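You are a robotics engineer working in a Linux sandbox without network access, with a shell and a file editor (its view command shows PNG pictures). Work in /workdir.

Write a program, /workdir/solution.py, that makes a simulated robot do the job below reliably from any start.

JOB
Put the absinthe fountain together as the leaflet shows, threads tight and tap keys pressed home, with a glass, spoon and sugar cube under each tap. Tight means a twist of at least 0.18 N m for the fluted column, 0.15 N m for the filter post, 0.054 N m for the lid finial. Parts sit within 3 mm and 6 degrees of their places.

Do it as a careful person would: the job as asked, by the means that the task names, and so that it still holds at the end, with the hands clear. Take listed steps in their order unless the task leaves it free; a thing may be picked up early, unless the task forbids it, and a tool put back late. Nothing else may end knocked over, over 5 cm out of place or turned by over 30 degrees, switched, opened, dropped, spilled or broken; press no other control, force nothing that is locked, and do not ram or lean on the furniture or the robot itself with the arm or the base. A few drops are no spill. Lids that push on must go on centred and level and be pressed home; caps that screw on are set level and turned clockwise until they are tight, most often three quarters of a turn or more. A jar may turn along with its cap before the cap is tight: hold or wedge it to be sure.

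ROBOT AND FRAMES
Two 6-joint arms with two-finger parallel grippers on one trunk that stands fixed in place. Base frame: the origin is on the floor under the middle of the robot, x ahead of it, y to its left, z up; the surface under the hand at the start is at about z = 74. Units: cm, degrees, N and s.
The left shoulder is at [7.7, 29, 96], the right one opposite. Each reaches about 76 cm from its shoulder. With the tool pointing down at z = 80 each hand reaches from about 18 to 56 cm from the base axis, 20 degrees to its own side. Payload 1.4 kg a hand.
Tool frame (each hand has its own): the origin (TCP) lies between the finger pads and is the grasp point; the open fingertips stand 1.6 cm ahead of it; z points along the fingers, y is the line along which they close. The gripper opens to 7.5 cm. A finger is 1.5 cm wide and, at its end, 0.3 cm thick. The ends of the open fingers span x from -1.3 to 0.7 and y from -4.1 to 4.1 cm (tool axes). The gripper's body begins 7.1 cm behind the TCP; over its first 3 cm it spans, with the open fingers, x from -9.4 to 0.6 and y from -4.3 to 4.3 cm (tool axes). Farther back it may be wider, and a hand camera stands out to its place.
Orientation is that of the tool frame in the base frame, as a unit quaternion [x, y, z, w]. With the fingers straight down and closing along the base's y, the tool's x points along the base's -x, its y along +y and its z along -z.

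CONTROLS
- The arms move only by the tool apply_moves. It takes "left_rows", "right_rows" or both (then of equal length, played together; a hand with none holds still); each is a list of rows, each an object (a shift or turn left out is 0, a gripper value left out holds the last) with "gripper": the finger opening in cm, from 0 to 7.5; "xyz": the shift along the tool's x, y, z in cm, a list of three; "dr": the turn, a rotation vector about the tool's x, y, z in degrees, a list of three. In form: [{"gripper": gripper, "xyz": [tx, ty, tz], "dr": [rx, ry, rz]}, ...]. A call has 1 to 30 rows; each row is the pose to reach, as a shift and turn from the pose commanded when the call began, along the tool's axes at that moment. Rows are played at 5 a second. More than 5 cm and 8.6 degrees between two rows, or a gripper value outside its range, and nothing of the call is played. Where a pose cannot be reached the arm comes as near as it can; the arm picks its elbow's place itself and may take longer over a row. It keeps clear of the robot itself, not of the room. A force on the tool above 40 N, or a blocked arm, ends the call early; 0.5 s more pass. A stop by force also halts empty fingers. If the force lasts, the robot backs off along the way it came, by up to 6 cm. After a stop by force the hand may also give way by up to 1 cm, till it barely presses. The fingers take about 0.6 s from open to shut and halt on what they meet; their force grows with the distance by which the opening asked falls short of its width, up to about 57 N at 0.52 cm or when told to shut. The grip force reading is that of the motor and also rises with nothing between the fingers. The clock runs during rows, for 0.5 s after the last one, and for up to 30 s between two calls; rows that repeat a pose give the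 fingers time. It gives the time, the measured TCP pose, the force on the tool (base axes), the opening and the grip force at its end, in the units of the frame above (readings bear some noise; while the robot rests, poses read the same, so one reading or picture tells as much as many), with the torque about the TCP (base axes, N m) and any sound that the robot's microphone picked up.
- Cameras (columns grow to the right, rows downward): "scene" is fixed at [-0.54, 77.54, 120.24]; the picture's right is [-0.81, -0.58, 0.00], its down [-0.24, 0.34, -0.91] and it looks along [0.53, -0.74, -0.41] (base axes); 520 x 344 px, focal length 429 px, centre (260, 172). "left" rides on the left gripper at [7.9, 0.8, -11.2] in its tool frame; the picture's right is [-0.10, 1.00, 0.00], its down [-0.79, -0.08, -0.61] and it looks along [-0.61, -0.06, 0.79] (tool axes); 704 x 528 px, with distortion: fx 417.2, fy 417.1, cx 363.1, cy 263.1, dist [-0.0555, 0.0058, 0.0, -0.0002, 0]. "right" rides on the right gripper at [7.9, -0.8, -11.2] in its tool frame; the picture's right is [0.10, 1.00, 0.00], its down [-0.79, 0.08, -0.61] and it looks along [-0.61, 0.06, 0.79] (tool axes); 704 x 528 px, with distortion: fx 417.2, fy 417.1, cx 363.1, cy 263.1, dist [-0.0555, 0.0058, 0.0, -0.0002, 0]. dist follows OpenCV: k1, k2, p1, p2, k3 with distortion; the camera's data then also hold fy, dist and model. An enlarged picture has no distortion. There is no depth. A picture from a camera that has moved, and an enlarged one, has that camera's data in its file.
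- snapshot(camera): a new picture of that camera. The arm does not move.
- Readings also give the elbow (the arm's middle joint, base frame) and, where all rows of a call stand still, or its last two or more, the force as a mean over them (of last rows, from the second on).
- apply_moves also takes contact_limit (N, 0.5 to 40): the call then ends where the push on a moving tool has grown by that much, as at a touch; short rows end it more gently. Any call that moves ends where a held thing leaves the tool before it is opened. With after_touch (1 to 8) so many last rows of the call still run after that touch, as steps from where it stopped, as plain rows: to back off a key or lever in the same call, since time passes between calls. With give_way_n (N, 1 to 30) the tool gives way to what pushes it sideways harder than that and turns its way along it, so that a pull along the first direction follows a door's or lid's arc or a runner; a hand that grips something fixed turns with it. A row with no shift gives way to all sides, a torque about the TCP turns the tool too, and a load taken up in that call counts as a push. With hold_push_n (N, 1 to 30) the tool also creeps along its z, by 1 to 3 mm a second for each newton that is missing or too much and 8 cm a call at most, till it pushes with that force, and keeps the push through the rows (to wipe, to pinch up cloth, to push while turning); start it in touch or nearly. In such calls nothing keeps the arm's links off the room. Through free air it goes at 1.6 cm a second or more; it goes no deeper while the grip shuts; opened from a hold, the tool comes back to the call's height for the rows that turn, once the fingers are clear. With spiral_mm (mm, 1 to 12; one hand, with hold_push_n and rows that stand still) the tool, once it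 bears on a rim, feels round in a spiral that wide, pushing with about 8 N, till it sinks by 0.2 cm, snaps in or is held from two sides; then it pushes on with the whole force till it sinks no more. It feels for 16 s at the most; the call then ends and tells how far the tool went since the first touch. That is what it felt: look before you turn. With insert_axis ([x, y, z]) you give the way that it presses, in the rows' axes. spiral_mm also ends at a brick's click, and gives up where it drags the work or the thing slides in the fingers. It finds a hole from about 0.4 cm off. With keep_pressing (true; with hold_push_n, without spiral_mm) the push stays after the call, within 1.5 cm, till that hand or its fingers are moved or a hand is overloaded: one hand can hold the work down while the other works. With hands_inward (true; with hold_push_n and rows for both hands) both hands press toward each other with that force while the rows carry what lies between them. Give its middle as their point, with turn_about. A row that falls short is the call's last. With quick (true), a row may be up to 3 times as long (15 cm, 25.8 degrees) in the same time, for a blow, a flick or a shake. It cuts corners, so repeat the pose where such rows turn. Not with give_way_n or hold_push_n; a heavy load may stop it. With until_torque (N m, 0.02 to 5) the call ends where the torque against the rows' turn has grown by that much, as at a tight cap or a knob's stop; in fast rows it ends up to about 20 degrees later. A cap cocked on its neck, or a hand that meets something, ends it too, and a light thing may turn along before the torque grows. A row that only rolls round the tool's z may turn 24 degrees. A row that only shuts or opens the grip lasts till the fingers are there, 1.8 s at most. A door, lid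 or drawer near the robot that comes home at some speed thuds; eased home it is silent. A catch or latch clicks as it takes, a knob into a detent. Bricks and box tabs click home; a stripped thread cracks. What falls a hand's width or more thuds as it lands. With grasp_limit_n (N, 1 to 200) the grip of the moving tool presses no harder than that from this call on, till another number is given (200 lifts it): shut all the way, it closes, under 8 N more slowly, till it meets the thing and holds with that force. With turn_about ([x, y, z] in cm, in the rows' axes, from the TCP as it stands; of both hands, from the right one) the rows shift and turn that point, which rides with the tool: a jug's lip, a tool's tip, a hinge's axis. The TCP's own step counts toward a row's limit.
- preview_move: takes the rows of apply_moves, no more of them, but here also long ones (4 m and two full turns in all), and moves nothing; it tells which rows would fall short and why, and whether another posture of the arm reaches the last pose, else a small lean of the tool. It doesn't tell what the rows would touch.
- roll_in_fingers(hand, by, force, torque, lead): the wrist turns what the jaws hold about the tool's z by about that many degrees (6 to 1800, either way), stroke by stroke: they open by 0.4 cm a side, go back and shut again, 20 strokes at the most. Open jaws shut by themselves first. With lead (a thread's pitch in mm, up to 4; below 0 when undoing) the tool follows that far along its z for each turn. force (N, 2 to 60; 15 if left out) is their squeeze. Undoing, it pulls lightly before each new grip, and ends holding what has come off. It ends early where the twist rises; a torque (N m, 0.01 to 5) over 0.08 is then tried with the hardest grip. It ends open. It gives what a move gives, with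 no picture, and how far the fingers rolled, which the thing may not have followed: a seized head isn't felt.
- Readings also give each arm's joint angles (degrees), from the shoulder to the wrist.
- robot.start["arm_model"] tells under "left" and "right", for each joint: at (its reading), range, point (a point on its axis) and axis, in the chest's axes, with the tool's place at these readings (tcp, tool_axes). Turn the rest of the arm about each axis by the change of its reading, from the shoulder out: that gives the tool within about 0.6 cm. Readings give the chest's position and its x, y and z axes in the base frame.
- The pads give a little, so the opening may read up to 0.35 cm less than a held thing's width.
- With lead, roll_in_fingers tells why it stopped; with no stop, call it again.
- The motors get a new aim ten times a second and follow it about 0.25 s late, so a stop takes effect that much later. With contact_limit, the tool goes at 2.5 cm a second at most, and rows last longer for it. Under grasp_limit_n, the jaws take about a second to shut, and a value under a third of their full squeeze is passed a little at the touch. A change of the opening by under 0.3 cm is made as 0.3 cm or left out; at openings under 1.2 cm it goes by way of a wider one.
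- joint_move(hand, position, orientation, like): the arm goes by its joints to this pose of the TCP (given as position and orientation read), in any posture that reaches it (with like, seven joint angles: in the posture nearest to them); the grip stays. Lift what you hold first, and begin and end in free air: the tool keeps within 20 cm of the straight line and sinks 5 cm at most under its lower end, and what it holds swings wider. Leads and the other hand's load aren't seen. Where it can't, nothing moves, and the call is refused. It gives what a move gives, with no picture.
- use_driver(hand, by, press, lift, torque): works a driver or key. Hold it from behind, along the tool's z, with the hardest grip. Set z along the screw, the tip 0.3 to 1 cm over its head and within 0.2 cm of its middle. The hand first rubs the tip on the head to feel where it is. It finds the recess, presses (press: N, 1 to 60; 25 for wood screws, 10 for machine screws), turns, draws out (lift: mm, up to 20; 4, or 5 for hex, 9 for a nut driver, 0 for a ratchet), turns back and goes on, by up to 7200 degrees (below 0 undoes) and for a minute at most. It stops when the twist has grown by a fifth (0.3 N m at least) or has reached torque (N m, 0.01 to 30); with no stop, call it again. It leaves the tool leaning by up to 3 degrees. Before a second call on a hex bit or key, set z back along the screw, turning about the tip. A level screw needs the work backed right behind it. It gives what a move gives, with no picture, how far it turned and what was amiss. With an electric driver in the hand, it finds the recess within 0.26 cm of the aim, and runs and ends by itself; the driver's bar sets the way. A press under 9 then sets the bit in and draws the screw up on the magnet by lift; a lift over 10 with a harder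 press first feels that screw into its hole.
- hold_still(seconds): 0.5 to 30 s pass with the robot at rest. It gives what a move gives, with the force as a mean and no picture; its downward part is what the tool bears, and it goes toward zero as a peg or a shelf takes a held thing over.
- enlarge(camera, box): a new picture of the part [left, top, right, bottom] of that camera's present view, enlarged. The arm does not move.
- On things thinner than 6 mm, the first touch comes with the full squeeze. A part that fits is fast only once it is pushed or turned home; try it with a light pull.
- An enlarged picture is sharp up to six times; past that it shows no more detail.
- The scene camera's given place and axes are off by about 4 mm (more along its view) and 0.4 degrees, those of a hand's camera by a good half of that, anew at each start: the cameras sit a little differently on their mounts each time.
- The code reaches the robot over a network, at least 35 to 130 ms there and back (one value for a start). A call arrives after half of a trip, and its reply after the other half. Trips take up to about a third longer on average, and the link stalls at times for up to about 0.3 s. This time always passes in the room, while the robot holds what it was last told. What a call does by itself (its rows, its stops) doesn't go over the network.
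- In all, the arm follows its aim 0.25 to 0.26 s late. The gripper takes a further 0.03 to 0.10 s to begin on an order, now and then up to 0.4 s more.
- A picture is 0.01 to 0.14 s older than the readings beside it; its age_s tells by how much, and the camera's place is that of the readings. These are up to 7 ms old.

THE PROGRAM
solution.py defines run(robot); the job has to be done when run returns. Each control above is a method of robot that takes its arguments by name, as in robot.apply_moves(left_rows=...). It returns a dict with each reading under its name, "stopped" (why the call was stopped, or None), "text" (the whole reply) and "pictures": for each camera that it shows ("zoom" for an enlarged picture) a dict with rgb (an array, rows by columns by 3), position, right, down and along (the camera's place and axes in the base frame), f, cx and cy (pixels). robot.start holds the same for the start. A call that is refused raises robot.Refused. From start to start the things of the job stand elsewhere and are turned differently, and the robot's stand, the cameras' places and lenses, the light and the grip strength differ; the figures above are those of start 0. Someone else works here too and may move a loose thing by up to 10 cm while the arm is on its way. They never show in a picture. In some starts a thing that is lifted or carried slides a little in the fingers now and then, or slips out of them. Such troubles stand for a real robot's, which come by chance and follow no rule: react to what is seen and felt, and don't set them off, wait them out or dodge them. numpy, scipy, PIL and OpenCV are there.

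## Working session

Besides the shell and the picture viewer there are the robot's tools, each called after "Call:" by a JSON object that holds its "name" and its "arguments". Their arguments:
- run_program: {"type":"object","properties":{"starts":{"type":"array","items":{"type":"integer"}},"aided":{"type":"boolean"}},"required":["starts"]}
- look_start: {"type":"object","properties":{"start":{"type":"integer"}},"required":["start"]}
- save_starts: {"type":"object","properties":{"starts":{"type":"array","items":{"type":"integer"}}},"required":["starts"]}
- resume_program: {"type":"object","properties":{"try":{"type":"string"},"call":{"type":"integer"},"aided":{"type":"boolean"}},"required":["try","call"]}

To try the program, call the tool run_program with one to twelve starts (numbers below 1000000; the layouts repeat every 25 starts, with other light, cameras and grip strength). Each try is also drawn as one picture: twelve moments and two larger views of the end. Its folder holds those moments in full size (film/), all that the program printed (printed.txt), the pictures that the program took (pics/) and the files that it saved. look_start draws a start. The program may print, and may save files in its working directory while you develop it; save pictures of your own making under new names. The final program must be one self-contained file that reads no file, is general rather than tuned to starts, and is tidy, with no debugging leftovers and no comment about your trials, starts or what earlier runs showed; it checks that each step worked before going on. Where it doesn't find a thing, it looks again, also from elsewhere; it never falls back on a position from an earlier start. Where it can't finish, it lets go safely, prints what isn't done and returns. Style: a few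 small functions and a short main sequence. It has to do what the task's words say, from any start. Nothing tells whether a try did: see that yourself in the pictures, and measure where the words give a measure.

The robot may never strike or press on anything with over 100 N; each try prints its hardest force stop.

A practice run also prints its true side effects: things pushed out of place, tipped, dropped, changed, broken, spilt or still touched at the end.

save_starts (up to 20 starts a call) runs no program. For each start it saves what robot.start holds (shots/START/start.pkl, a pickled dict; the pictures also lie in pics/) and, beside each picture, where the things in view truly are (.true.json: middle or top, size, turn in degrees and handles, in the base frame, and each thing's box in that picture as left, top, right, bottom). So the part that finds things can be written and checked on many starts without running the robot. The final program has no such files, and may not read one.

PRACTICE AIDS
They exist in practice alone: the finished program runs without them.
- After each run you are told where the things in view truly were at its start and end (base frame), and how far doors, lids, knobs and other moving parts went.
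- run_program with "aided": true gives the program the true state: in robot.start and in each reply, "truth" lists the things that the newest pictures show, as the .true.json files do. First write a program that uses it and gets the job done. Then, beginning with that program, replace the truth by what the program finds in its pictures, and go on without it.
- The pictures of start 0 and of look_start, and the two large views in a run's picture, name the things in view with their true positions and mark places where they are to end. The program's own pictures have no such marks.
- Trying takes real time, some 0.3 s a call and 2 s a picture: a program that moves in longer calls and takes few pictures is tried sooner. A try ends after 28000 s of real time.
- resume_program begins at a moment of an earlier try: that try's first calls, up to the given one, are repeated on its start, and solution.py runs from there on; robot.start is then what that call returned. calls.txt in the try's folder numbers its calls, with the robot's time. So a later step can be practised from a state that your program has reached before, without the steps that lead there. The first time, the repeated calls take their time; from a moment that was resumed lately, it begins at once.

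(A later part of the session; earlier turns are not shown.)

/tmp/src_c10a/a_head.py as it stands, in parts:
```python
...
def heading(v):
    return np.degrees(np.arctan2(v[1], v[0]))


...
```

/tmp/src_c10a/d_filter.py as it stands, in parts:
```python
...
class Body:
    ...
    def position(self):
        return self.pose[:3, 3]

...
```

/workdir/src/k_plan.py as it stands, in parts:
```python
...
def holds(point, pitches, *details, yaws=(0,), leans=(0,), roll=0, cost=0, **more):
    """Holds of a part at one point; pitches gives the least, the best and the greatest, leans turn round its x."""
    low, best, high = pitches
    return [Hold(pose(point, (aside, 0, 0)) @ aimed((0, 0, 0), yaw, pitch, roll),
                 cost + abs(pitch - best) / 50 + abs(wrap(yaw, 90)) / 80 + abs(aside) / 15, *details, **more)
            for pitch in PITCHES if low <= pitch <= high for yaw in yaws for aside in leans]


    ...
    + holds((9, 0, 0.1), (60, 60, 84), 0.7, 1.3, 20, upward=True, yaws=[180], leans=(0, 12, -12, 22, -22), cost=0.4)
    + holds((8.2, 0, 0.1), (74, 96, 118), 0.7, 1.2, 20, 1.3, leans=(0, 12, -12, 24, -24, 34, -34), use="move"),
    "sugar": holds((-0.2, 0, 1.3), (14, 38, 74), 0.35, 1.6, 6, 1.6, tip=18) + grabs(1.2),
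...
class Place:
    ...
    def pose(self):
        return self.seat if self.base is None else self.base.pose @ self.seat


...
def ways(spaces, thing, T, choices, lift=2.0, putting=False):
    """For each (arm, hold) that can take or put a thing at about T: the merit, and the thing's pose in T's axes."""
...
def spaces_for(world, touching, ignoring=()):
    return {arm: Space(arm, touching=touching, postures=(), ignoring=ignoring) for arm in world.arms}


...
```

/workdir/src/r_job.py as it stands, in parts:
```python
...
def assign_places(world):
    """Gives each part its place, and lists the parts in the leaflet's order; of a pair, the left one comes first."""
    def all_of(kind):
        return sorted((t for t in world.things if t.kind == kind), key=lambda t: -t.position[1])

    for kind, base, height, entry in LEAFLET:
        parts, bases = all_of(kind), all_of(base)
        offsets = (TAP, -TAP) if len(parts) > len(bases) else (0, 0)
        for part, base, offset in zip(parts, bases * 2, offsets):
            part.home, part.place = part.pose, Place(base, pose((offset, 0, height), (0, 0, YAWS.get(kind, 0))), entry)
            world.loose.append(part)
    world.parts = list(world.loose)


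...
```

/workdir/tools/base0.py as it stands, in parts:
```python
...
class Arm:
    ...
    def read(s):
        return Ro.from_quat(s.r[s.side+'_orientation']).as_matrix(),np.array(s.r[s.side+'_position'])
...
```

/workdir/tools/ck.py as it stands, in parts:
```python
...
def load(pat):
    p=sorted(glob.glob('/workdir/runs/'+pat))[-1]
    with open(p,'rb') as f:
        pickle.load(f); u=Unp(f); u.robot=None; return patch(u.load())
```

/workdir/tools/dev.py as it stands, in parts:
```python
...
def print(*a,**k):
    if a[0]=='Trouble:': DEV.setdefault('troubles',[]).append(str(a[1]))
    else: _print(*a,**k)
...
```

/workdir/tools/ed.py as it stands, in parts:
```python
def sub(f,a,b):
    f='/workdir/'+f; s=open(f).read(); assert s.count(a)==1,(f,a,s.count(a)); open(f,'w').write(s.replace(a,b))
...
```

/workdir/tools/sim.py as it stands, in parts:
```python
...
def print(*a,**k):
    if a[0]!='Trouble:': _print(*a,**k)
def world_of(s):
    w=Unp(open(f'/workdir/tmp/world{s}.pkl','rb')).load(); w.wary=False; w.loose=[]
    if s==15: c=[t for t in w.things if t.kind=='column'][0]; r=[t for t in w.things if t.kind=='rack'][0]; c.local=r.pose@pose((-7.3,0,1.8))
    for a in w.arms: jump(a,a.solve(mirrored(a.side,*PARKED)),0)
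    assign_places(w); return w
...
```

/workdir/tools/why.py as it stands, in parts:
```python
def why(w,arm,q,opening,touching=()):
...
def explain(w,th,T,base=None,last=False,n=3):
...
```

```bash
cd /workdir; cat src/f_motion.py
```

```text
# ---------------------------------------------------------------- moving the arms

STIFFNESS = np.radians([80, 78, 80, 11, 10, 10])  # N m per degree
DEAD_BAND = np.array([0.12, 0.4, 0.22, 0.17, 0.18, 0.19])
SLAB, TRUNK = box((-20, 16), (-45, 45), (78.5, 85.6), 50), box((-20, 5), (-14, 14), (70, 104), 50)
UNSEEN = thinned(box((17, 90), (-60, 60), (TABLE, TABLE + 20), 50).surface(2.5), 2)
MOUNT = Shape(bulk=[rod((0, 0, -10), (0, 0, 4), 4.6)], step=1.5)
WIDE = 7.5


def camera_pose(data):
    T = pose(data["position"])
    T[:3, :3] = Rotation.from_matrix(np.c_[data["right"], data["down"], data["along"]]).as_matrix()
    return T


class Arm:
    """One arm. Its methods take true poses and joint angles, and make up for the arm's errors."""

    def __init__(self, world, name, side):
        self.world, self.name, self.side = world, name, side
        start, belief = world.robot.start, world.belief
        self.origin = pose((6, 30 * side, 96))
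        self.shoulder = Body(belief, "shoulder", self.origin, [0.5, 0.8, 0.5, 1.2, 0.8, 0.6])
        self.tool = Joints(belief, side, self.shoulder)
        self.held, self.hold, self.bias, self.squeeze = None, None, np.zeros(6), 200
        self.sense(start)
        self.command = self.trimmed = self.tool.read
        mount = inv(self.origin @ forward(side, self.command)) @ camera_pose(start["pictures"][name])
        self.camera = Body(belief, name, mount, [0.25, 0.25, 0.25, 0.12, 0.12, 0.12], self.tool)

    @property
    def other(self):
        return next(arm for arm in self.world.arms if arm is not self)

    def sense(self, reply):
        q = np.delete(reply[self.name + "_joint angles"], 2)
        miss = reply[self.name + "_position"] - (self.origin @ forward(self.side, q))[:3, 3]
        q = q + np.degrees(np.linalg.pinv(levers(self.side, q).T) @ miss)
        self.opening = reply[self.name + "_grip_width"]
        self.tool.sense(q, -self.torques(q, 0))
        self.state = q, self.opening

    def torques(self, q, push):
        """The joint torques that bear the held thing and push down with that force."""
        if self.held is None:
            return levers(self.side, q) @ UP * -push / 100
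        centre = apply(self.held.local, self.held.shape.middle)
        return levers(self.side, q, centre) @ UP * (WEIGHTS.get(self.held.kind, 0) - push) / 100

    def postures(self, poses):
        return inverse(self.side, inv(self.shoulder.pose) @ poses)

    def solve(self, T):
        """The joint angles for a tool pose, or None if it is out of reach."""
        q = self.postures(T)
        return q if self.slack(q) > 0 else None

    def slack(self, q):
        """How many degrees are left to the nearest joint limit or singular posture."""
        q = q - self.tool.offsets
        return np.nan_to_num(np.minimum(q - LIMITS[:, 0], LIMITS[:, 1] - q).min(-1), nan=-99)

    def pose_at(self, q):
        return self.shoulder.pose @ forward(self.side, q)

    def bodywork(self, q=None):
        """The arm's shapes, and where they are now or in another posture."""
        frames = self.shoulder.pose @ (self.tool.frames if q is None else links(self.side, q))
        T = frames[-1] @ HOME_TOOL
        return ([(FINGERS[s], T @ pose((0, s * self.opening / 2, 0))) for s in (1, -1)] + [(PALM, T), (STALK, T)]
                + [(shape, frames[k]) for k, shape in LINKS.items()])

    def play(self, commands, opening=None, **options):
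        """Sends joint commands as rows, with more rows between those that lie far apart."""
        rows, last = [], self.command
        for q in commands:
            step = untwist(inv(forward(self.side, last)) @ forward(self.side, q))
            rows += list(np.linspace(last, q, int(max(norm(step[:3]) / 7.5, norm(step[3:]) / 4.4)) + 2)[1:])
            last = q
        grip = {} if opening is None else {"gripper": float(np.clip(opening, 0, WIDE))}
        for chunk in np.array_split(rows, (len(rows) + 29) // 30):
            steps = [untwist(inv(forward(self.side, self.command)) @ forward(self.side, q)) for q in chunk]
            reply = self.world.robot.apply_moves(
                **{self.name + "_rows": [{"xyz": list(s[3:]), "dr": list(s[:3]), **grip} for s in steps]}, **options)
            for arm in self.world.arms:
                arm.sense(reply)
            why, short = reply["stopped"], "out of reach" in reply["text"]
            self.command = chunk[-1]
            if why or short:
                self.relax()
            if short and abs(self.command - chunk[-1]).max() > 8:
                why = "the arm fell short"
            if why and "left the tool" in why:
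                raise Lost(self.held, "a thing slipped from the fingers")
            if why:
                raise (Resisted if "torque grew" in why else Failed)(why)
        return reply

    def relax(self):
        """Commands the pose that the arm has got to; after a stop, the robot's own aim lies a little off it."""
        self.command, robot = self.tool.read, self.world.robot
        T = self.origin @ forward(self.side, self.command)
        with contextlib.suppress(robot.Refused):
            self.sense(robot.joint_move(hand=self.name, position=list(T[:3, 3]), like=list(np.insert(self.command, 2, 0)),
                                        orientation=list(Rotation.from_matrix(T[:3, :3]).as_quat())))

    def bias_at(self, q):
        """What has been learnt of the command's error holds only near the posture where it was learnt."""
        return self.bias * np.exp(-(norm(q - self.trimmed) / 50) ** 2)

    def follow(self, path, push=0, opening=None, grip_first=False, **options):
        """Goes through true joint angles. The commands lead by the joints' friction and by the load."""
        commands, last, lead = [self.command] * grip_first, self.tool.angles, np.zeros(6)
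        for q, force in zip(path, np.broadcast_to(push, len(path))):
            lead, last = np.clip(lead + (q - last) * 2.5, -DEAD_BAND, DEAD_BAND), q
            commands.append(self.tool.reading_for(q) + lead + self.bias_at(q) + self.torques(q, force) / STIFFNESS)
        return self.play(commands, opening, **options)

    def line(self, start, goal, step=1.0):
        """Joint angles along the straight way between two poses, or None."""
        turn, shift = turn_of(inv(start) @ goal), goal[:3, 3] - start[:3, 3]
        n = int(max(norm(shift), norm(turn) / 4) / step) + 1
        path = [self.solve(moved(start @ pose(turn=turn * t), start[:3, 3] + shift * t)) for t in np.arange(1, n + 1) / n]
        return None if any(q is None for q in path) else path

    def slide(self, goal, step=1.0, push=0, **options):
        """Goes straight to a pose nearby."""
        path = self.line(self.tool.pose, goal, step)
        if path is None:
            raise Failed("a place is out of reach")
        return self.follow(path + path[-1:], push, **options)

    def glide(self, goal, step=1.0):
        """Goes straight to a pose in free air."""
        self.slide(goal, step)
        self.trim(self.solve(goal))

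    def trim(self, wanted):
        """Learns from what a move in free air has left over."""
        if norm((self.pose_at(wanted) - self.tool.pose)[:3, 3]) > 2.5:
            self.relax()
            raise Failed("something holds the hand back")
        error = wanted - self.tool.angles
        self.bias, self.trimmed = np.clip(self.bias_at(wanted) + error - 0.7 * np.clip(error, -0.3, 0.3), -4, 4), wanted

    def settle(self, goal, point=(0, 0, 0), near=0.07, tries=5):
        """Corrects the pose in free air till a point of the tool is where it should be."""
        for _ in range(tries):
            miss = apply(goal, point) - apply(self.tool.pose, point)
            if norm(miss * (1, 1, 0.5)) < near and norm(turn_of(inv(goal) @ self.tool.pose)) < 0.7:
                return
            self.glide(goal)

    def grip(self, opening, squeeze=None, rows=2):
        self.squeeze = squeeze or self.squeeze
        return self.play([self.command] * rows, opening, grasp_limit_n=self.squeeze)

    def soar(self):
        """Takes the hand as high as it gets on a straight way."""
        ways = [path for _, path, _ in Space(self).exits(self.tool.pose, self.tool.angles, 4, self.opening)]
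        self.follow(max(ways, key=lambda path: self.pose_at(path[-1])[2, 3]))

    def travel(self, goal, opening=None, speed=4.0):
        """Goes to a pose by a way that keeps clear of everything."""
        space = Space(self, opening)
        out, rest = space.route(goal, speed)
        if out and len(space.openings) > 1:
            self.follow(out)
            out = []
        self.follow(out + rest + rest[-1:], opening=opening)
        self.trim(rest[-1])

    def approach(self, goal, opening=None):
        """Travels to a pose. If need be, the other arm makes way for a while."""
        try:
            self.travel(goal, opening)
        except Blocked:
            post = self.other.tool.pose
            self.world.park(self.other)
            self.travel(goal, opening)
            with contextlib.suppress(Blocked):
                self.other.travel(post)


class Space:
    """What one arm has to keep clear of: the things, and the other arm in some postures (None: as it stands)."""

    def __init__(self, arm, opening=None, touching=(), postures=(None,), ignoring=()):
        self.arm = arm
        things = [t for t in arm.world.things if t is not arm.held and t not in ignoring]
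        other = [apply(T, shape.cloud) for q in postures for shape, T in arm.other.bodywork(q)]
        other += [apply(a.shoulder.pose, MOUNT.cloud) for a in arm.world.arms] + [UNSEEN] * arm.world.wary
        self.trees = [cKDTree(np.concatenate([apply(t.pose, t.shape.cloud) for t in things if t not in spared] + other),
                              balanced_tree=False, compact_nodes=False) for spared in (touching, ())]
        self.openings = [arm.opening] + ([] if opening is None or abs(opening - arm.opening) < 0.3 else [opening])
        self.load = np.zeros((0, 4))
        if arm.held:
            self.load = np.pad(apply(arm.held.local, thinned(arm.held.shape.cloud, 0.6)), ((0, 0), (0, 1)))

    def room(self, q, openings=None):
        """The least distance to anything, up to 5 cm. The fingers and their load may meet what they are to touch."""
        arm = self.arm
        frames = arm.shoulder.pose @ links(arm.side, q)
        T, widths = frames[-1] @ HOME_TOOL, openings or self.openings
        if arm.held and arm.held.kind == "glass" and lean(T @ arm.held.local) > 25:
            return -1
        fingers = np.concatenate([(FINGER_BALLS + (0, w / 2, 0, 0)) * (1, s, 1, 1) for w in widths for s in (1, -1)])
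        room = min(5.0, 0.3 + 5 * (apply(T, fingers[:, :3])[:, 2].min() - TABLE))
        if T[0, 3] < 38 and T[2, 3] < 100:  # the robot guards its own stand by the readings
            hand, read = np.r_[fingers, PALM_BALLS], arm.origin @ forward(arm.side, q - arm.tool.offsets)
            room = min(room, SLAB.gap(apply(read, hand[:, :3])).min() - 0.7)
        groups = [(T, fingers), (T, self.load)], [(T, PALM_BALLS)] + [(frames[k], b) for k, b in LINK_BALLS.items()]
        for tree, group, table in zip(self.trees, groups, (TABLE - 1.2, TABLE)):
            points = np.concatenate([apply(T, b[:, :3]) for T, b in group])
            gaps = np.min([tree.query(points, eps=0.15, distance_upper_bound=max(room, 0) + 1)[0], SLAB.gap(points) + 0.5,
                           TRUNK.gap(points), points[:, 2] - table], 0)
            room = min(room, (gaps - np.concatenate([b[:, 3] for _, b in group])).min())
        return room

    def walk(self, way, length, need, speed, openings=None):
        """Steps along a way (a function from 0..1 to joint angles), slowly where it is narrow; None if blocked."""
        path, t, step = [], 0.0, 0.5
        while t < 1:
            t = min(1.0, t + step / max(length, 0.01))
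            q = way(t)
            room = -1 if q is None else self.room(q, openings)
            if room < need:
                return None
            path.append(q)
            step = np.clip(0.8 * room, 0.6, min(speed, step + 0.25 * speed, 0.7 + 0.5 * length * (1 - t)))
        return path

    def exits(self, T, q, speed, opening):
        """Straight ways out from a pose, each as (cost, path, room at its end)."""
        room = self.room(q, [opening])
        out = [(0, [q], self.room(q))]
        back, level = -T[:3, 2], unit(-T[:3, 2] * (1, 1, 0) + 0.2 * T[:3, 0] * (1, 1, 0))
        shifts = [(UP * h, 0) for h in (3, 7, 12, 19)] + [(d * v, 0) for d in (5, 10) for v in (back, level)]
        for shift, tilt in shifts + [(UP * 10, 14), (UP * 10, 26), (UP * 7 + level * 7, 0)] if out[0][2] < 5 else []:
            turn = np.cross(UP, level) * tilt
            path = self.walk(lambda t: self.arm.solve(moved(pose(turn=t * turn) @ T, T[:3, 3] + t * shift)), norm(shift),
                             min(room - 0.25, 1) if room > 0.55 else room - 0.15, speed, [opening])
            if path:
                out.append((norm(shift) + tilt / 4, [q] + path, self.room(path[-1])))
        if max(end for _, _, end in out) < 0.7:
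            path = self.walk(lambda t: q + 0.3 * t * (HOME_ANGLES - q), 12, room - 0.15, speed, [opening])
            out += [(12, [q] + path, self.room(path[-1]))] if path else []
        return out

    def sweep(self, stops, need, speed):
        """The way through some postures with all joints turning evenly, or None."""
        path = []
        for a, b in zip(stops, stops[1:]):
            if min(self.room(a + (b - a) * t) for t in (0.5, 0.25, 0.75)) < need:
                return None
        for a, b in zip(stops, stops[1:]):
            poses = [forward(self.arm.side, q) for q in np.linspace(a, b, 5)]
            steps = [untwist(inv(x) @ y) for x, y in zip(poses, poses[1:])]
            length = 4 * max(max(norm(s[3:]), norm(s[:3]) / 1.9) for s in steps)
            part = self.walk(lambda t: a + (b - a) * t, length, need, speed)
            if part is None:
                return None
            path += part
        return path

    def detour(self, starts, ends, need, speed):
        """Lets ways branch out from two sets of postures till they meet. Gives the stops from a start to an end."""
        trees = [[q] for q in starts], [[q] for q in ends]
        for n in range(500):
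            mine, theirs = trees[n % 2], trees[1 - n % 2]
            way, size = mine[int(len(mine) * RNG.random() ** 0.6)], RNG.choice((0.35, 1))
            T, swing = self.arm.pose_at(way[-1]), pose(turn=size * RNG.normal(0, (7, 7, 18)))
            q = self.arm.solve(moved(swing @ T, T[:3, 3] + size * RNG.normal((-3, 0, 2), 6)) if n % 4 < 2 else
                               self.arm.pose_at(way[-1] + size * RNG.normal(0.15 * (HOME_ANGLES - way[-1]), 10)))
            if q is not None and self.room(q) > need and self.sweep([way[-1], q], need, speed):
                mine.append(way + [q])
                for other in sorted(theirs, key=lambda other: norm(other[-1] - q))[:2]:
                    if self.sweep([q, other[-1]], need, speed):
                        stops = (way + [q] + other[::-1])[::-1 if n % 2 else 1]
                        for k in range(len(stops) - 2, 0, -1):
                            if self.sweep([stops[k - 1], stops[k + 1]], need, speed):
                                del stops[k]
                        return stops

    def route(self, goal, speed):
        """The way out from where the arm is, and the rest of the way to a pose."""
        arm, end = self.arm, self.arm.solve(goal)
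        if end is None or self.room(end, self.openings[-1:]) < 0.1:
            raise Blocked("a place is out of reach")
        exits = (self.exits(arm.tool.pose, arm.tool.angles, speed, self.openings[0]),
                 self.exits(goal, end, speed, self.openings[-1]))
        for need in (2.0, 1.2, 0.7):
            outs, homes = ({tuple(path[-1]): (cost, path) for cost, path, room in side if room >= need} for side in exits)
            pairs = sorted(itertools.product(outs, homes), key=lambda pair: outs[pair[0]][0] + homes[pair[1]][0])
            stops = next((pair for pair in np.array(pairs) if self.sweep(pair, need, speed)), None)
            if pairs and stops is None:
                stops = self.detour(np.array(list(outs)), np.array(list(homes)), need, speed)
            between = stops is not None and self.sweep(stops, need - 0.3, speed)
            if between:
                return outs[tuple(stops[0])][1][1:], between + homes[tuple(stops[-1])][1][-2::-1]
        raise Blocked("found no free way")
```

```bash
cd /workdir; cat tools/brief.sh; grep -n -E "plan_move|next_move|FAILED|find_again|grip " runs/041_start14/log.txt | awk -F'[][]' '$2>930' | cut -c1-200 | head -50
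```

```text
#!/bin/bash
# brief.sh RUN [from] [to]
awk -F'[][]' -v a=${2:-0} -v b=${3:-99999} '$2>=a && $2<=b' runs/$1/log.txt | grep -E "MISHAP|FETCHED|next_move|off |weight|lower|feel|carry |TEXT h|TEXT.*(reach|leant|force|left the)|FAILED|strokes|stroke |find_again|is_there|seek|press|CHECK" | grep -v "^ " | cut -c1-130 | sed -E 's/lower to //; s/lateral //; s/^\[[0-9]+\] stroke Tz ([-0-9.]+) h ([-0-9.]+)[0-9]/\1:\2/; s/\(([0-9]\.[0-9]{2})[0-9]+/(\1/; s/  +/ /g' | paste -sd'|' | sed 's/CHECKPOINT \([a-z]*\)|/CK \1\n/g'
1083:[933] next_move spoon right move pitch 56 merit -5.9 to [40.8  -3.06 85.96]
1090:[942] grip right (0, 20) -> 0.09 51.2N
1091:[943] grip right (0,) -> 0.09 50.8N
1092:[943] carry FAILED missed the spoon
1110:[945] grip right (2.5,) -> 2.48 0.0N
1115:[951] travel FAILED a place is out of reach
1116:[951] travel FAILED a place is out of reach
1120:[957] travel FAILED a place is out of reach
1143:[991] find_again spoon at [ 20.82 -19.84  75.47] lean 0
1144:[991] next_move spoon right move pitch 56 merit -5.7 to [40.78 -3.08 85.98]
1152:[999] grip right (0, 20) -> 0.09 42.3N
1153:[1000] grip right (0,) -> 0.09 42.3N
1154:[1000] carry FAILED missed the spoon
1172:[1002] grip right (2.5,) -> 2.48 0.2N
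1177:[1008] travel FAILED a place is out of reach
1193:[1038] travel FAILED a place is out of reach
1205:[1052] find_again spoon at [ 21.85 -19.91  75.53] lean 1
1206:[1052] next_move spoon right move pitch 53 merit -7.6 to [40.78 -3.09 85.98]
1215:[1061] grip right (0, 20) -> 0.09 51.5N
1216:[1062] grip right (0,) -> 0.09 51.2N
1217:[1062] carry FAILED missed the spoon
1235:[1064] grip right (2.5,) -> 2.47 0.0N
1240:[1070] travel FAILED a place is out of reach
1253:[1092] travel FAILED a place is out of reach
1269:[1113] find_again spoon at [ 22.51 -19.81  75.57] lean 2
1270:[1113] next_move FAILED found no way to move the spoon
1287:[1113] MISHAP found no way to move the spoon ['attempt', 'mount', 'mount', 'next_move']
1290:[1115] next_move FAILED found no way to move the spoon
1307:[1115] MISHAP found no way to move the spoon ['attempt', 'mount', 'mount', 'next_move']
1310:[1117] next_move FAILED found no way to move the spoon
1327:[1117] MISHAP found no way to move the spoon ['attempt', 'mount', 'mount', 'next_move']
1330:[1119] next_move FAILED found no way to move the spoon
1347:[1119] MISHAP found no way to move the spoon ['attempt', 'mount', 'mount', 'next_move']
1350:[1121] next_move FAILED found no way to move the spoon
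1367:[1121] MISHAP found no way to move the spoon ['attempt', 'mount', 'mount', 'next_move']
1370:[1123] next_move FAILED found no way to move the spoon
1387:[1123] MISHAP found no way to move the spoon ['attempt', 'mount', 'mount', 'next_move']
1390:[1125] next_move FAILED found no way to move the spoon
1407:[1125] MISHAP found no way to move the spoon ['attempt', 'mount', 'mount', 'next_move']
1410:[1127] next_move FAILED found no way to move the spoon
1427:[1127] MISHAP found no way to move the spoon ['attempt', 'mount', 'mount', 'next_move']
1430:[1129] next_move FAILED found no way to move the spoon
1447:[1129] MISHAP found no way to move the spoon ['attempt', 'mount', 'mount', 'next_move']
1450:[1131] next_move FAILED found no way to move the spoon
1467:[1131] MISHAP found no way to move the spoon ['attempt', 'mount', 'mount', 'next_move']
1470:[1133] next_move FAILED found no way to move the spoon
1487:[1133] MISHAP found no way to move the spoon ['attempt', 'mount', 'mount', 'next_move']
1490:[1135] next_move FAILED found no way to move the spoon
1507:[1135] MISHAP found no way to move the spoon ['attempt', 'mount', 'mount', 'next_move']
1510:[1137] next_move FAILED found no way to move the spoon
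```

```bash
cd /workdir; cat tools/ck.py; cat tools/why.py; cat tools/sim.py
```

```text
exec(open('/workdir/tools/dev.py').read())
DEV['log']=sys.stdout
def load(pat):
    p=sorted(glob.glob('/workdir/runs/'+pat))[-1]
    with open(p,'rb') as f:
        pickle.load(f); u=Unp(f); u.robot=None; return patch(u.load())
def why(w,arm,q,opening,touching=()):
    fr=arm.shoulder.pose@links(arm.side,q); T=fr[-1]@HOME_TOOL; res=[]
    fing=np.concatenate([(FINGER_BALLS+(0,opening/2,0,0))*(1,s,1,1) for s in(1,-1)])
    G=dict(fing=(T,fing),palm=(T,PALM_BALLS),l2=(fr[2],LINK_BALLS[2]),l3=(fr[3],LINK_BALLS[3]))
    if arm.held: G['load']=(T,np.pad(apply(arm.held.local,arm.held.shape.cloud),((0,0),(0,1))))
    for n,(X,b) in G.items():
        P=apply(X,b[:,:3])
        for t in w.things:
            if t is arm.held or t in touching and n in('fing','load'): continue
            res.append(((cKDTree(apply(t.pose,t.shape.cloud)).query(P)[0]-b[:,3]).min(),n,t.kind))
        res.append(((cKDTree(np.concatenate([apply(a.shoulder.pose,MOUNT.cloud) for a in w.arms])).query(P)[0]-b[:,3]).min(),n,'mount'))
        res.append(((cKDTree(np.concatenate([apply(X,s.cloud) for s,X in arm.other.bodywork()])).query(P)[0]-b[:,3]).min(),n,'other'))
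        res+=[((SLAB.gap(P)+.5-b[:,3]).min(),n,'slab'),((TRUNK.gap(P)-b[:,3]).min(),n,'trunk')]
        if n not in('fing','load'): res.append(((P[:,2]-TABLE-b[:,3]).min(),n,'table'))
    res.append((SLAB.gap(apply(arm.origin@forward(arm.side,q-arm.tool.offsets),np.r_[fing,PALM_BALLS][:,:3])).min()-.7,'hand','guard'))
    return ' '.join('%s-%s %.1f'%(n,k,d) for d,n,k in sorted(res)[:3])
def explain(w,th,T,base=None,last=False,n=3):
    res=[]
    for arm in w.arms:
        sp=Space(arm,touching=[th,base or th.parent],postures=())
        for hold in HOLDS[th.kind]:
            if last and hold.use!='fit': continue
            for turn in range(0,360,PERIODS.get(th.kind,8)):
                op=hold.width+.9 if last else hold.opening; X=over_table((ground(th.shape,T) if hold.use=='grab' else T@spin(turn))@hold.pose,op)
                Xs=[X,hold.away(X),rise(th.place.entry+.5 if last else lift_of(th))@X]; q=arm.postures(np.array(Xs)); sl=arm.slack(q)
                if sl.min()>1: r=[sp.room(a,[o]) for a,o in zip(q,(op,op,hold.width))]; k=np.argmin(r); res.append((min(r),sl.min(),arm,Xs[k],q[k],hold,k,op))
                elif sl.min()>-12: k=sl.argmin(); res.append((-1+sl.min()/10,sl.min(),arm,Xs[k],q[k],hold,k,op))
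                if hold.use=='grab': break
    print(th.kind,T[:3,3],'head %.0f'%heading(ground(th.shape,T)[:3,0]))
    for r,sl,arm,X,q,hold,k,op in sorted(res,key=lambda x:-x[0])[:n]:
        print('   ',arm.name,hold.use,'k%d pitch %.0f head %.0f slack %.0f room %.2f'%(k,np.degrees(np.arcsin(-X[2,2])),heading(X[:,2]),sl,r),q.round(),why(w,arm,q,op,[th,base or th.parent]))
def draw(w,name,extra=()):
    ims=[]
    pts=[(apply(t.pose,t.shape.cloud),(90,90,90)) for t in w.things]+[(SLAB.surface(2),(200,200,200))]
    for a,col in zip(w.arms,((255,0,0),(0,0,255))): pts+=[(apply(T,s.cloud),col) for s,T in a.bodywork()]
    for a,q in extra: pts+=[(apply(T,s.cloud),(0,160,0)) for s,T in a.bodywork(q)]
    for f,size in((lambda p:np.c_[50-p[:,1],85-p[:,0]],(510,660)),(lambda p:np.c_[p[:,0],135-p[:,2]],(390,510))):
        im=np.full((*size,3),255,np.uint8)
        for P,col in pts:
            u=(f(P)*6).astype(int); u=u[(u>=0).all(1)&(u<size[::-1]).all(1)]; im[u[:,1],u[:,0]]=col
        ims.append(im)
    cv2.imwrite(name,hcat(ims))
# offline whole job with ideal arms and eyes: sim.py LAYOUT..
exec(open('/workdir/tools/lib.py').read())
import traceback
OUT=[]; V=os.environ.get('V')
def say(*a):
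    OUT.append(' '.join(map(str,a)))
    if V: print(*a,flush=True)
class Unp(pickle.Unpickler):
    def persistent_load(s,k): return None if k=='robot' else SHAPES.get(k)
    def find_class(s,m,n): return globals()[n] if n in ('World','Arm','Body','Joints','Filter','Picture','Place','Hold','Hull','Move') else super().find_class(m,n)
def jump(arm,q,opening=None):
    for _ in range(2): arm.tool.sense(arm.tool.reading_for(q))
    if opening is not None: arm.opening=arm.hold.width if opening==0 and arm.hold else opening
    A,B=(np.concatenate([apply(T,s.cloud) for s,T in a.bodywork()]) for a in arm.world.arms); d=cKDTree(A).query(B,distance_upper_bound=3)[0].min()
    if d<1.5 and hasattr(arm.world,'tag'): say('ARMS %.1f'%d,arm.name,arm.world.tag,'/'.join(f.name for f in traceback.extract_stack()[-7:-2]),';')
    arm.state=(arm.tool.read,arm.opening); return {'text':'snap'}
Arm.follow=lambda arm,path,push=0,opening=None,*a,**k:jump(arm,path[-1],opening)
Arm.grip=lambda arm,opening,*a,**k:jump(arm,arm.tool.angles,opening)
Arm.trim=lambda *a:None
def look(w,cameras,things,focus):
    ok=any(len(w.shown(c,focus)[0])>.2*len(focus) for c in cameras)
    return dict.fromkeys(things,1.*ok)
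World.look=look
has_stayed=lambda w,t:True
def stroke(arm,thing,arc,*a):
    arc_path(arm,thing,arc); thing.local=thing.place.seat.copy(); return True
def find_again(w,thing):
    with w.aloft(): n=len(list(w.circle_round([thing],ground(thing.shape,thing.pose)[:3,3],5)))
    if n<5: say('views',n)
    if thing.parent is None: G=ground(thing.shape,thing.pose); thing.local=G@pose((*RNG.normal(0,.6,2),0),(0,0,RNG.normal(0,float(os.environ.get('YAW',20)))))@inv(G)@thing.local
_carry=carry
def carry(w,p):
    tag='%s:%s%s'%(p.thing.kind[:4],p.arm.name[0],'G' if p.hold.use=='grab' else '%.0f'%np.degrees(np.arcsin(-p.hold.pose[2,2])))+('/%.0f'%p.merit)+('' if p.place is p.thing.place else '>')
    if V or p.merit<-2.5 or p.place is not p.thing.place: say(tag)
    w.tag=tag; _carry(w,p)
_recover=recover
def recover(w,m):
    if 'rolled' not in str(m): say('!!',getattr(w,'tag',''),m,'/'.join(f.name for f in traceback.extract_tb(m.__traceback__)[2:] if f.name!='carry'),';')
    _recover(w,m)
_print=print
def print(*a,**k):
    if a[0]!='Trouble:': _print(*a,**k)
def world_of(s):
    w=Unp(open(f'/workdir/tmp/world{s}.pkl','rb')).load(); w.wary=False; w.loose=[]
    if s==15: c=[t for t in w.things if t.kind=='column'][0]; r=[t for t in w.things if t.kind=='rack'][0]; c.local=r.pose@pose((-7.3,0,1.8))
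    for a in w.arms: jump(a,a.solve(mirrored(a.side,*PARKED)),0)
    assign_places(w); return w
def go(s):
    global RNG; RNG=np.random.default_rng(int(os.environ.get('SEED',0))); OUT.clear(); t=time.time(); w=world_of(s)
    try: clear_ways(w); say('|'); assemble(w); [w.park(a) for a in w.arms]; res='OK'
    except Failed as e: res='FAILED %s'%e; pickle.dump([(t.kind,t.pose) for t in w.things],open(f'/workdir/tmp/fail{s}.pkl','wb'))
    o=[k+('x%d'%n if n>1 else '') for k,n in((k,len(list(g))) for k,g in itertools.groupby(OUT))]
    print(s,res,'%.0fs'%(time.time()-t),' '.join(o)[:900],flush=True); return w
if __name__=='__main__':
    for s in map(int,sys.argv[1:]): go(s)
```

```bash
cd /workdir; export OMP_NUM_THREADS=1 OPENBLAS_NUM_THREADS=1; cat > tmp/sp.py <<'E'
import sys; __name__='x'
exec(open('/workdir/tools/sim.py').read())
for s in range(20):
    w=world_of(s); out=[]
    for sp in [t for t in w.things if t.kind=='spoon']:
        spaces=spaces_for(w,[sp,sp.parent],[t for t in w.loose if t is not sp])
        f=ways(spaces,sp,sp.pose,itertools.product(w.arms,HOLDS['spoon']),1.3)
        def ln(h): return abs(np.degrees(np.arcsin(h.pose[2,1])))
        best=max(f.items(),key=lambda x:x[1][0],default=None)
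        out.append('%s h%.0f %s'%(sp.position[:2].round(1),heading(sp.pose[:3,0]),'none' if not best else '%s %s minlean %.0f m%.1f'%(best[0][0].name[0],best[0][1].use,min(ln(h) for a,h in f),best[1][0])))
    print(s,' | '.join(out))
E
python3 tmp/sp.py
```

```text
0 [ 34.  -23.1] h-86 r move minlean 0 m-0.0 | [ 39.3 -22.7] h-85 r move minlean 0 m-0.0
1 [ 31.3 -39.3] h-90 r move minlean 0 m-0.0 | [ 36.7 -39.3] h-90 r move minlean 0 m-0.0
2 [ 30.6 -24.1] h-89 r move minlean 0 m-0.0 | [ 36. -24.] h-89 r move minlean 0 m-0.0
3 [ 28.7 -33.1] h-91 r move minlean 0 m-0.0 | [ 34.1 -33.1] h-91 r move minlean 0 m-0.0
4 [ 19.7 -28.3] h-91 r move minlean 12 m-0.8 | [ 25.1 -28.4] h-91 r move minlean 0 m-0.0
5 [ 22.1 -25.7] h-83 r move minlean 0 m-0.0 | [ 27.5 -25. ] h-83 r move minlean 0 m-0.0
6 [ 27.  -33.8] h-92 r move minlean 0 m-0.0 | [ 21.5 -33.6] h-92 r move minlean 12 m-0.4
7 [ 24.  -19.8] h-80 r move minlean 0 m-0.0 | [ 29.4 -18.9] h-81 r move minlean 0 m-0.0
8 [ 40.5 -26.7] h-90 r move minlean 0 m-0.0 | [ 45.9 -26.7] h-90 r move minlean 0 m-0.0
9 [ 42.8 -24.5] h-90 r move minlean 0 m-0.0 | [ 37.4 -24.5] h-90 r move minlean 0 m-0.0
10 [ 32.3 -26.9] h-88 r move minlean 0 m-0.0 | [ 26.9 -27.1] h-88 r move minlean 0 m-0.0
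11 [ 33.9 -30.7] h-87 r move minlean 0 m-0.0 | [ 39.3 -30.4] h-87 r move minlean 0 m-0.0
12 [ 28.8 -18. ] h-73 r move minlean 0 m-0.0 | [ 34.  -16.4] h-73 r move minlean 0 m-0.0
13 [ 31.8 -36.9] h-96 r move minlean 0 m-0.0 | [ 37.1 -37.5] h-96 r move minlean 0 m-0.0
14 [ 24.9 -20.5] h-96 r move minlean 0 m-0.2 | [ 19.6 -20. ] h-96 r move minlean 24 m-1.7
15 [ 27.5 -32.1] h-90 r move minlean 0 m-0.0 | [ 22.1 -32.1] h-90 r move minlean 0 m-0.4
16 [ 25.2 -28. ] h-89 r move minlean 0 m-0.0 | [ 30.6 -27.9] h-89 r move minlean 0 m-0.0
17 [ 23.9 -20.6] h-90 r move minlean 0 m-0.1 | [ 29.3 -20.6] h-90 r move minlean 0 m-0.0
18 [ 28.8 -27.2] h-96 r move minlean 0 m-0.0 | [ 34.2 -27.8] h-96 r move minlean 0 m-0.0
19 [ 28.6 -33.9] h-97 r move minlean 0 m-0.0 | [ 23.2 -33.3] h-97 r move minlean 0 m-0.4
```

```bash
cd /workdir; export OMP_NUM_THREADS=1 OPENBLAS_NUM_THREADS=1; cat > tmp/sp2.py <<'E'
exec(open('/workdir/tools/ck.py').read()); exec(open('/workdir/tools/why.py').read())
w=load('041_start14/ck_glass_933*')
for t in w.things: print(t.kind,t.position.round(1),round(heading(t.pose[:3,0])),end='; ')
print()
sp=min((t for t in w.things if t.kind=='spoon'),key=lambda t:t.position[0]); other=[t for t in w.things if t.kind=='spoon' and t is not sp]
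base=sp.local.copy()
for dx in (0,1.5,3,5.3):
  sp.local=pose((dx,0,0))@base
  spaces=spaces_for(w,[sp,sp.parent],other)
  res=[]
  for x,wd in((0,3.3),(5.5,.95),(8.2,1.2),(9,1.3),(-2,2.7)):
    for yaw in(0,180,15,-15,165,195):
      hs=holds((x,0,.1),(36,84,118),.7,wd,20,1.3,yaws=[yaw],leans=(0,12,-12,20,-20),use='move')
      f=ways(spaces,sp,sp.pose,itertools.product(w.arms,hs),1.3)
      if f:
        (a,h),(v,_)=max(f.items(),key=lambda x:x[1][0])
        res.append((round(v,1),x,yaw,a.name[0],len(f),'lean %.0f'%np.degrees(np.arcsin(h.pose[2,1])),(sp.pose@h.pose)[:3,2].round(2).tolist()))
  print(dx); [print('   ',r) for r in sorted(res,reverse=True)[:7]]
sp.local=pose((3,0,0))@base; explain(w,sp,sp.pose)
E
python3 tmp/sp2.py
```

```text
plinth [41.5  7.  74. ] 85; leaflet [61.1 -9.3 74.2] 4; rack [19.9 30.2 74. ] -83; spoon [ 24.7 -20.4  75.5] -96; spoon [ 19.3 -19.9  75.5] -96; rest [ 22.3 -19.9  74. ] -96; gasket [41.5  7.  93.2] 85; stand [30.8  0.7 74. ] 0; knop [41.4  7.1 88.6] 85; crosspiece [41.4  7.1 90.2] 86; post [41.4  7.1 94.1] 85; bowl [41.5  7.  93.7] 85; saucer [42.3 17.1 75.1] 85; saucer [40.6 -2.9 75.1] 85; sugar [28.6 -4.7 74. ] 71; sugar [26.3 16.3 74. ] 56; glass [42.3 17.1 75.5] 85; glass [40.7 -3.  75.5] 85; key [40.7 -2.9 92. ] 86; finial [ 41.5   6.8 105.5] 85; key [42.1 17.  92.1] 86; foot [41.5  7.  75.7] 85; lid [ 41.5   6.8 102.1] 85; column [41.5  7.  77.8] 85; Traceback (most recent call last):
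  File "/workdir/tmp/sp2.py", line 4, in <module>
    print()
    ~~~~~^^
  File "<string>", line 102, in print
IndexError: tuple index out of range
```

```bash
cd /workdir; export OMP_NUM_THREADS=1 OPENBLAS_NUM_THREADS=1; sed -i "s/    if a\[0\]=='Trouble:'/    if a and str(a[0])=='Trouble:'/" tools/dev.py; sed -i '3,4d' tmp/sp2.py; python3 tmp/sp2.py
```

```text
0
    (np.float64(-2.1), 5.5, 165, 'r', 2, 'lean 19', [-0.43, -0.26, -0.87])
    (np.float64(-2.2), 5.5, 15, 'r', 2, 'lean -19', [-0.37, 0.33, -0.87])
    (np.float64(-2.3), 5.5, -15, 'l', 8, 'lean -19', [-0.48, -0.57, -0.67])
    (np.float64(-2.4), 8.2, 15, 'r', 1, 'lean -19', [-0.37, 0.33, -0.87])
    (np.float64(-2.5), 8.2, 165, 'r', 1, 'lean 19', [-0.43, -0.26, -0.87])
    (np.float64(-2.5), 5.5, 180, 'r', 1, 'lean 20', [-0.35, -0.28, -0.89])
    (np.float64(-2.6), 5.5, 195, 'r', 3, 'lean 19', [-0.37, 0.43, -0.82])
1.5
    (np.float64(-0.8), 9, 180, 'r', 8, 'lean 20', [-0.35, -0.07, -0.93])
    (np.float64(-0.8), 9, 15, 'r', 10, 'lean -19', [-0.32, -0.07, -0.94])
    (np.float64(-0.8), 8.2, 180, 'r', 10, 'lean 20', [-0.33, 0.14, -0.93])
    (np.float64(-0.8), 8.2, 15, 'r', 10, 'lean -19', [-0.32, -0.07, -0.94])
    (np.float64(-0.9), 9, 165, 'r', 6, 'lean 19', [-0.37, -0.07, -0.93])
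    (np.float64(-0.9), 8.2, 165, 'r', 6, 'lean 19', [-0.37, -0.07, -0.93])
    (np.float64(-1.1), 9, 0, 'r', 10, 'lean -20', [-0.35, -0.24, -0.9])
3
    (np.float64(-0.4), 9, 180, 'r', 20, 'lean 12', [-0.2, 0.12, -0.97])
    (np.float64(-0.4), 8.2, 180, 'r', 23, 'lean 12', [-0.2, 0.12, -0.97])
    (np.float64(-0.5), 9, 15, 'r', 28, 'lean -12', [-0.19, -0.08, -0.98])
    (np.float64(-0.5), 8.2, 15, 'r', 29, 'lean -12', [-0.19, -0.08, -0.98])
    (np.float64(-0.6), 9, 165, 'r', 11, 'lean 0', [-0.17, -0.44, -0.88])
    (np.float64(-0.6), 9, 0, 'r', 25, 'lean -12', [-0.22, -0.09, -0.97])
    (np.float64(-0.6), 8.2, 165, 'r', 11, 'lean 12', [-0.17, 0.12, -0.98])
5.3
    (np.float64(-0.2), 9, 180, 'r', 32, 'lean 0', [-0.01, -0.11, -0.99])
    (np.float64(-0.2), 9, 165, 'r', 23, 'lean 0', [-0.04, -0.1, -0.99])
    (np.float64(-0.2), 8.2, 180, 'r', 36, 'lean 0', [-0.01, -0.11, -0.99])
    (np.float64(-0.2), 8.2, 165, 'r', 23, 'lean 0', [-0.04, -0.1, -0.99])
    (np.float64(-0.2), 8.2, 0, 'r', 45, 'lean 0', [-0.01, -0.11, -0.99])
    (np.float64(-0.3), 9, 195, 'r', 19, 'lean 0', [-0.02, 0.1, -0.99])
    (np.float64(-0.3), 9, 15, 'r', 59, 'lean 0', [0.02, -0.1, -0.99])
spoon [ 22.33 -19.87  75.5 ] head -96
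    right move k0 pitch 77 head -158 slack 21 room 0.21 [ -3.  13. 151.  30.  96.  93.] fing-spoon 0.2 hand-guard 1.1 palm-slab 2.2
    right move k0 pitch 77 head 148 slack 22 room 0.21 [-14.  15. 151.  27.  86.  82.] fing-spoon 0.2 hand-guard 0.5 palm-slab 1.6
    right move k0 pitch 70 head -131 slack 10 room 0.16 [  6.  14. 149.  33. 103. 102.] fing-spoon 0.2 hand-guard 1.5 palm-slab 2.6
```

```bash
cd /workdir; export OMP_NUM_THREADS=1 OPENBLAS_NUM_THREADS=1; python3 - <<'E'
exec(open('tools/ed.py').read())
sub('src/k_plan.py','''    + holds((8.2, 0, 0.1), (74, 96, 118), 0.7, 1.2, 20, 1.3, leans=(0, 12, -12, 24, -24, 34, -34), use="move"),''','''    + holds((8.2, 0, 0.1), (74, 96, 118), 0.7, 1.2, 20, 1.3, leans=(0, 12, -12, 20, -20), use="move")
    + holds((5.7, 0, 0.1), (66, 96, 118), 0.7, 1.0, 20, 1.2, leans=(21, -21), use="move")
    + holds((8.2, 0, 0.1), (74, 96, 118), 0.7, 1.2, 20, 1.3, leans=(34, -34), cost=4, use="move"),''')
sub('src/r_job.py','''of a pair, the left one comes first."""
    def all_of(kind):
        return sorted((t for t in world.things if t.kind == kind), key=lambda t: -t.position[1])
''','''of a pair, the left or the farther one first."""
    def all_of(kind):
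        return sorted((t for t in world.things if t.kind == kind), key=lambda t: -t.position[0 if kind == "spoon" else 1])
''')
E
python3 tools/sim.py 14; printf "exec(open('/workdir/tools/dev.py').read())\nrun=guard(whole)\n" > solution.py; cat tools/trace*.py | head -90
```

```text
14 OK 66s | cros:l65/-3> post:l22/-3> key:lG/-5> spoo:r58/-3 spoo:r56/-9> suga:rG/-5>
traced('lower',lambda r,arm,place,seat,h,*a:'to %.2f %s got %.2f lateral %s'%(h,a,r,(inv(place.pose@seat)@arm.held.pose)[:2,3]))
traced('feel_round',lambda r,arm,place,seat,rad:'%.2f got %.2f lateral %s'%(rad,height_over(place,seat,arm.held),(inv(place.pose@seat)@arm.held.pose)[:2,3]))
traced('align',lambda r,w,arm,place,seat,h,near:'%s'%untwist(inv(place.pose@rise(h)@seat)@arm.held.pose))
def show(p): return 'NONE' if p is None else '%s %s %s pitch %.0f merit %.1f to %s'%(p.thing.kind,p.arm.name,p.hold.use,np.degrees(np.arcsin(-p.hold.pose[2,2])),p.merit,'goal' if p.place is p.thing.place else p.place.pose[:3,3])
traced('next_move',lambda r,*a,**k:show(r))
traced('carry',lambda r,w,m:'%s off %s'%(m.thing.kind,untwist(inv(m.place.pose)@m.thing.pose)))
traced('plan_strokes',lambda r,w,t:'%s pitch %.0f arc %s'%(r[0].name,np.degrees(np.arcsin(-r[1].pose[2,2])),r[2][[0,-1]]))
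traced('stroke',lambda r,arm,t,*a,**k:'Tz %d h %.3f'%(r,height_over(t.place,np.eye(4),t)))
traced('find_again',lambda r,w,t:'%s at %s lean %.0f'%(t.kind,t.position,lean(t.pose)))
traced('Space.detour',lambda r,sp,a,b,need,s:'need %s %s'%(need,r and len(r)))
_pick=pick
def pick(w,m):
    b=m.arm.bias.copy(); g=Arm.glide; st={}
    def glide(s,*a):
        st['b']=s.bias.copy(); g(s,*a)
    Arm.glide=glide
    try: _pick(w,m)
    finally: Arm.glide=g
    arm=m.arm; d=(arm.bias-st['b']); d=d+np.clip(d*7/3,-.21,.21); L=levers(arm.side,arm.tool.angles,apply(arm.held.local,arm.held.shape.middle))@UP/100/STIFFNESS
    log('weight',m.thing.kind,'%.2f'%(WEIGHTS.get(m.thing.kind,0)+(L*d/DEAD_BAND**2).sum()/(L*L/DEAD_BAND**2).sum()),'in hand off',untwist(m.grip@m.thing.local))
_recover=recover
def recover(w,mishap):
    log('MISHAP',mishap,''.join(traceback.format_tb(mishap.__traceback__)).count('File') and [f.name for f in traceback.extract_tb(mishap.__traceback__) if f.name!='g'])
    _recover(w,mishap)
_mount=mount
def mount(w,part):
    r=_mount(w,part)
    if not r or part.kind in THREADS or part.kind=='key':
        if r: log('off',part.kind,untwist(inv(part.place.pose)@part.pose))
        was=w.loose; w.loose=was[1:] if r else was; mark(w,part.kind+'done'*bool(r)); w.loose=was
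    return r
traced('is_there',lambda r,w,t:'%s %s %s'%(t.kind,r,t.position))
_TopView=TopView; _take_stock=take_stock; _seek=seek
def dump(name,obj):
    import types
    m=sys.modules.setdefault(World.__module__,types.ModuleType(World.__module__))
    for c in(World,Arm,Body,Joints,Filter,Picture,Place,Hold,Hull,Move): setattr(m,c.__name__,c)
    with open(name,'wb') as f: Pick(f).dump(obj)
def take_stock(w,pics):
    import fcntl,gc,ctypes
    if isinstance(w.robot,Rec): dump('first.pkl',(w,pics))
    with open('/tmp/stock%d.lock'%(os.getpid()%2),'w') as f:
        fcntl.flock(f,fcntl.LOCK_EX); _take_stock(w,pics); pics.clear(); gc.collect(); ctypes.CDLL('libc.so.6').malloc_trim(0)
def seek(w,view,kinds,allowed,lost=None):
    if lost and isinstance(w.robot,Rec): dump('again_%d.pkl'%DEV['calls'],(w,view.pictures,view.area,lost))
    for k,T,fit in _seek(w,view,kinds,allowed,lost):
        if lost or fit<.36: log('seek',k,T[:3,3],'%.2f'%fit,len(view.pictures))
        yield k,T,fit
def log_truth():
    for t in DEV['truth'] or []: log('  TRUTH',t['name'],t['centre'],t['yaw'],t['tilt'],t['foot_top_z'])
_recover2=recover
def recover(w,mishap):
    log_truth(); _recover2(w,mishap)
traced('perch',lambda r,arm,place,seat:'%s %s %s'%(arm.held.kind,r,offset(place,seat,arm.held)))
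_follow=Arm.follow
def follow(arm,path,*a,**k):
    b=arm.bias.copy(); q0=arm.tool.angles.copy()
    try: return _follow(arm,path,*a,**k)
    finally:
        with open('joints.txt','a') as f: print(DEV['calls'],arm.name,len(path),*np.r_[q0,path[max(0,len(path)-4)],path[-1],arm.tool.angles,arm.command,arm.tool.read,b].round(3),file=f)
Arm.follow=follow
```

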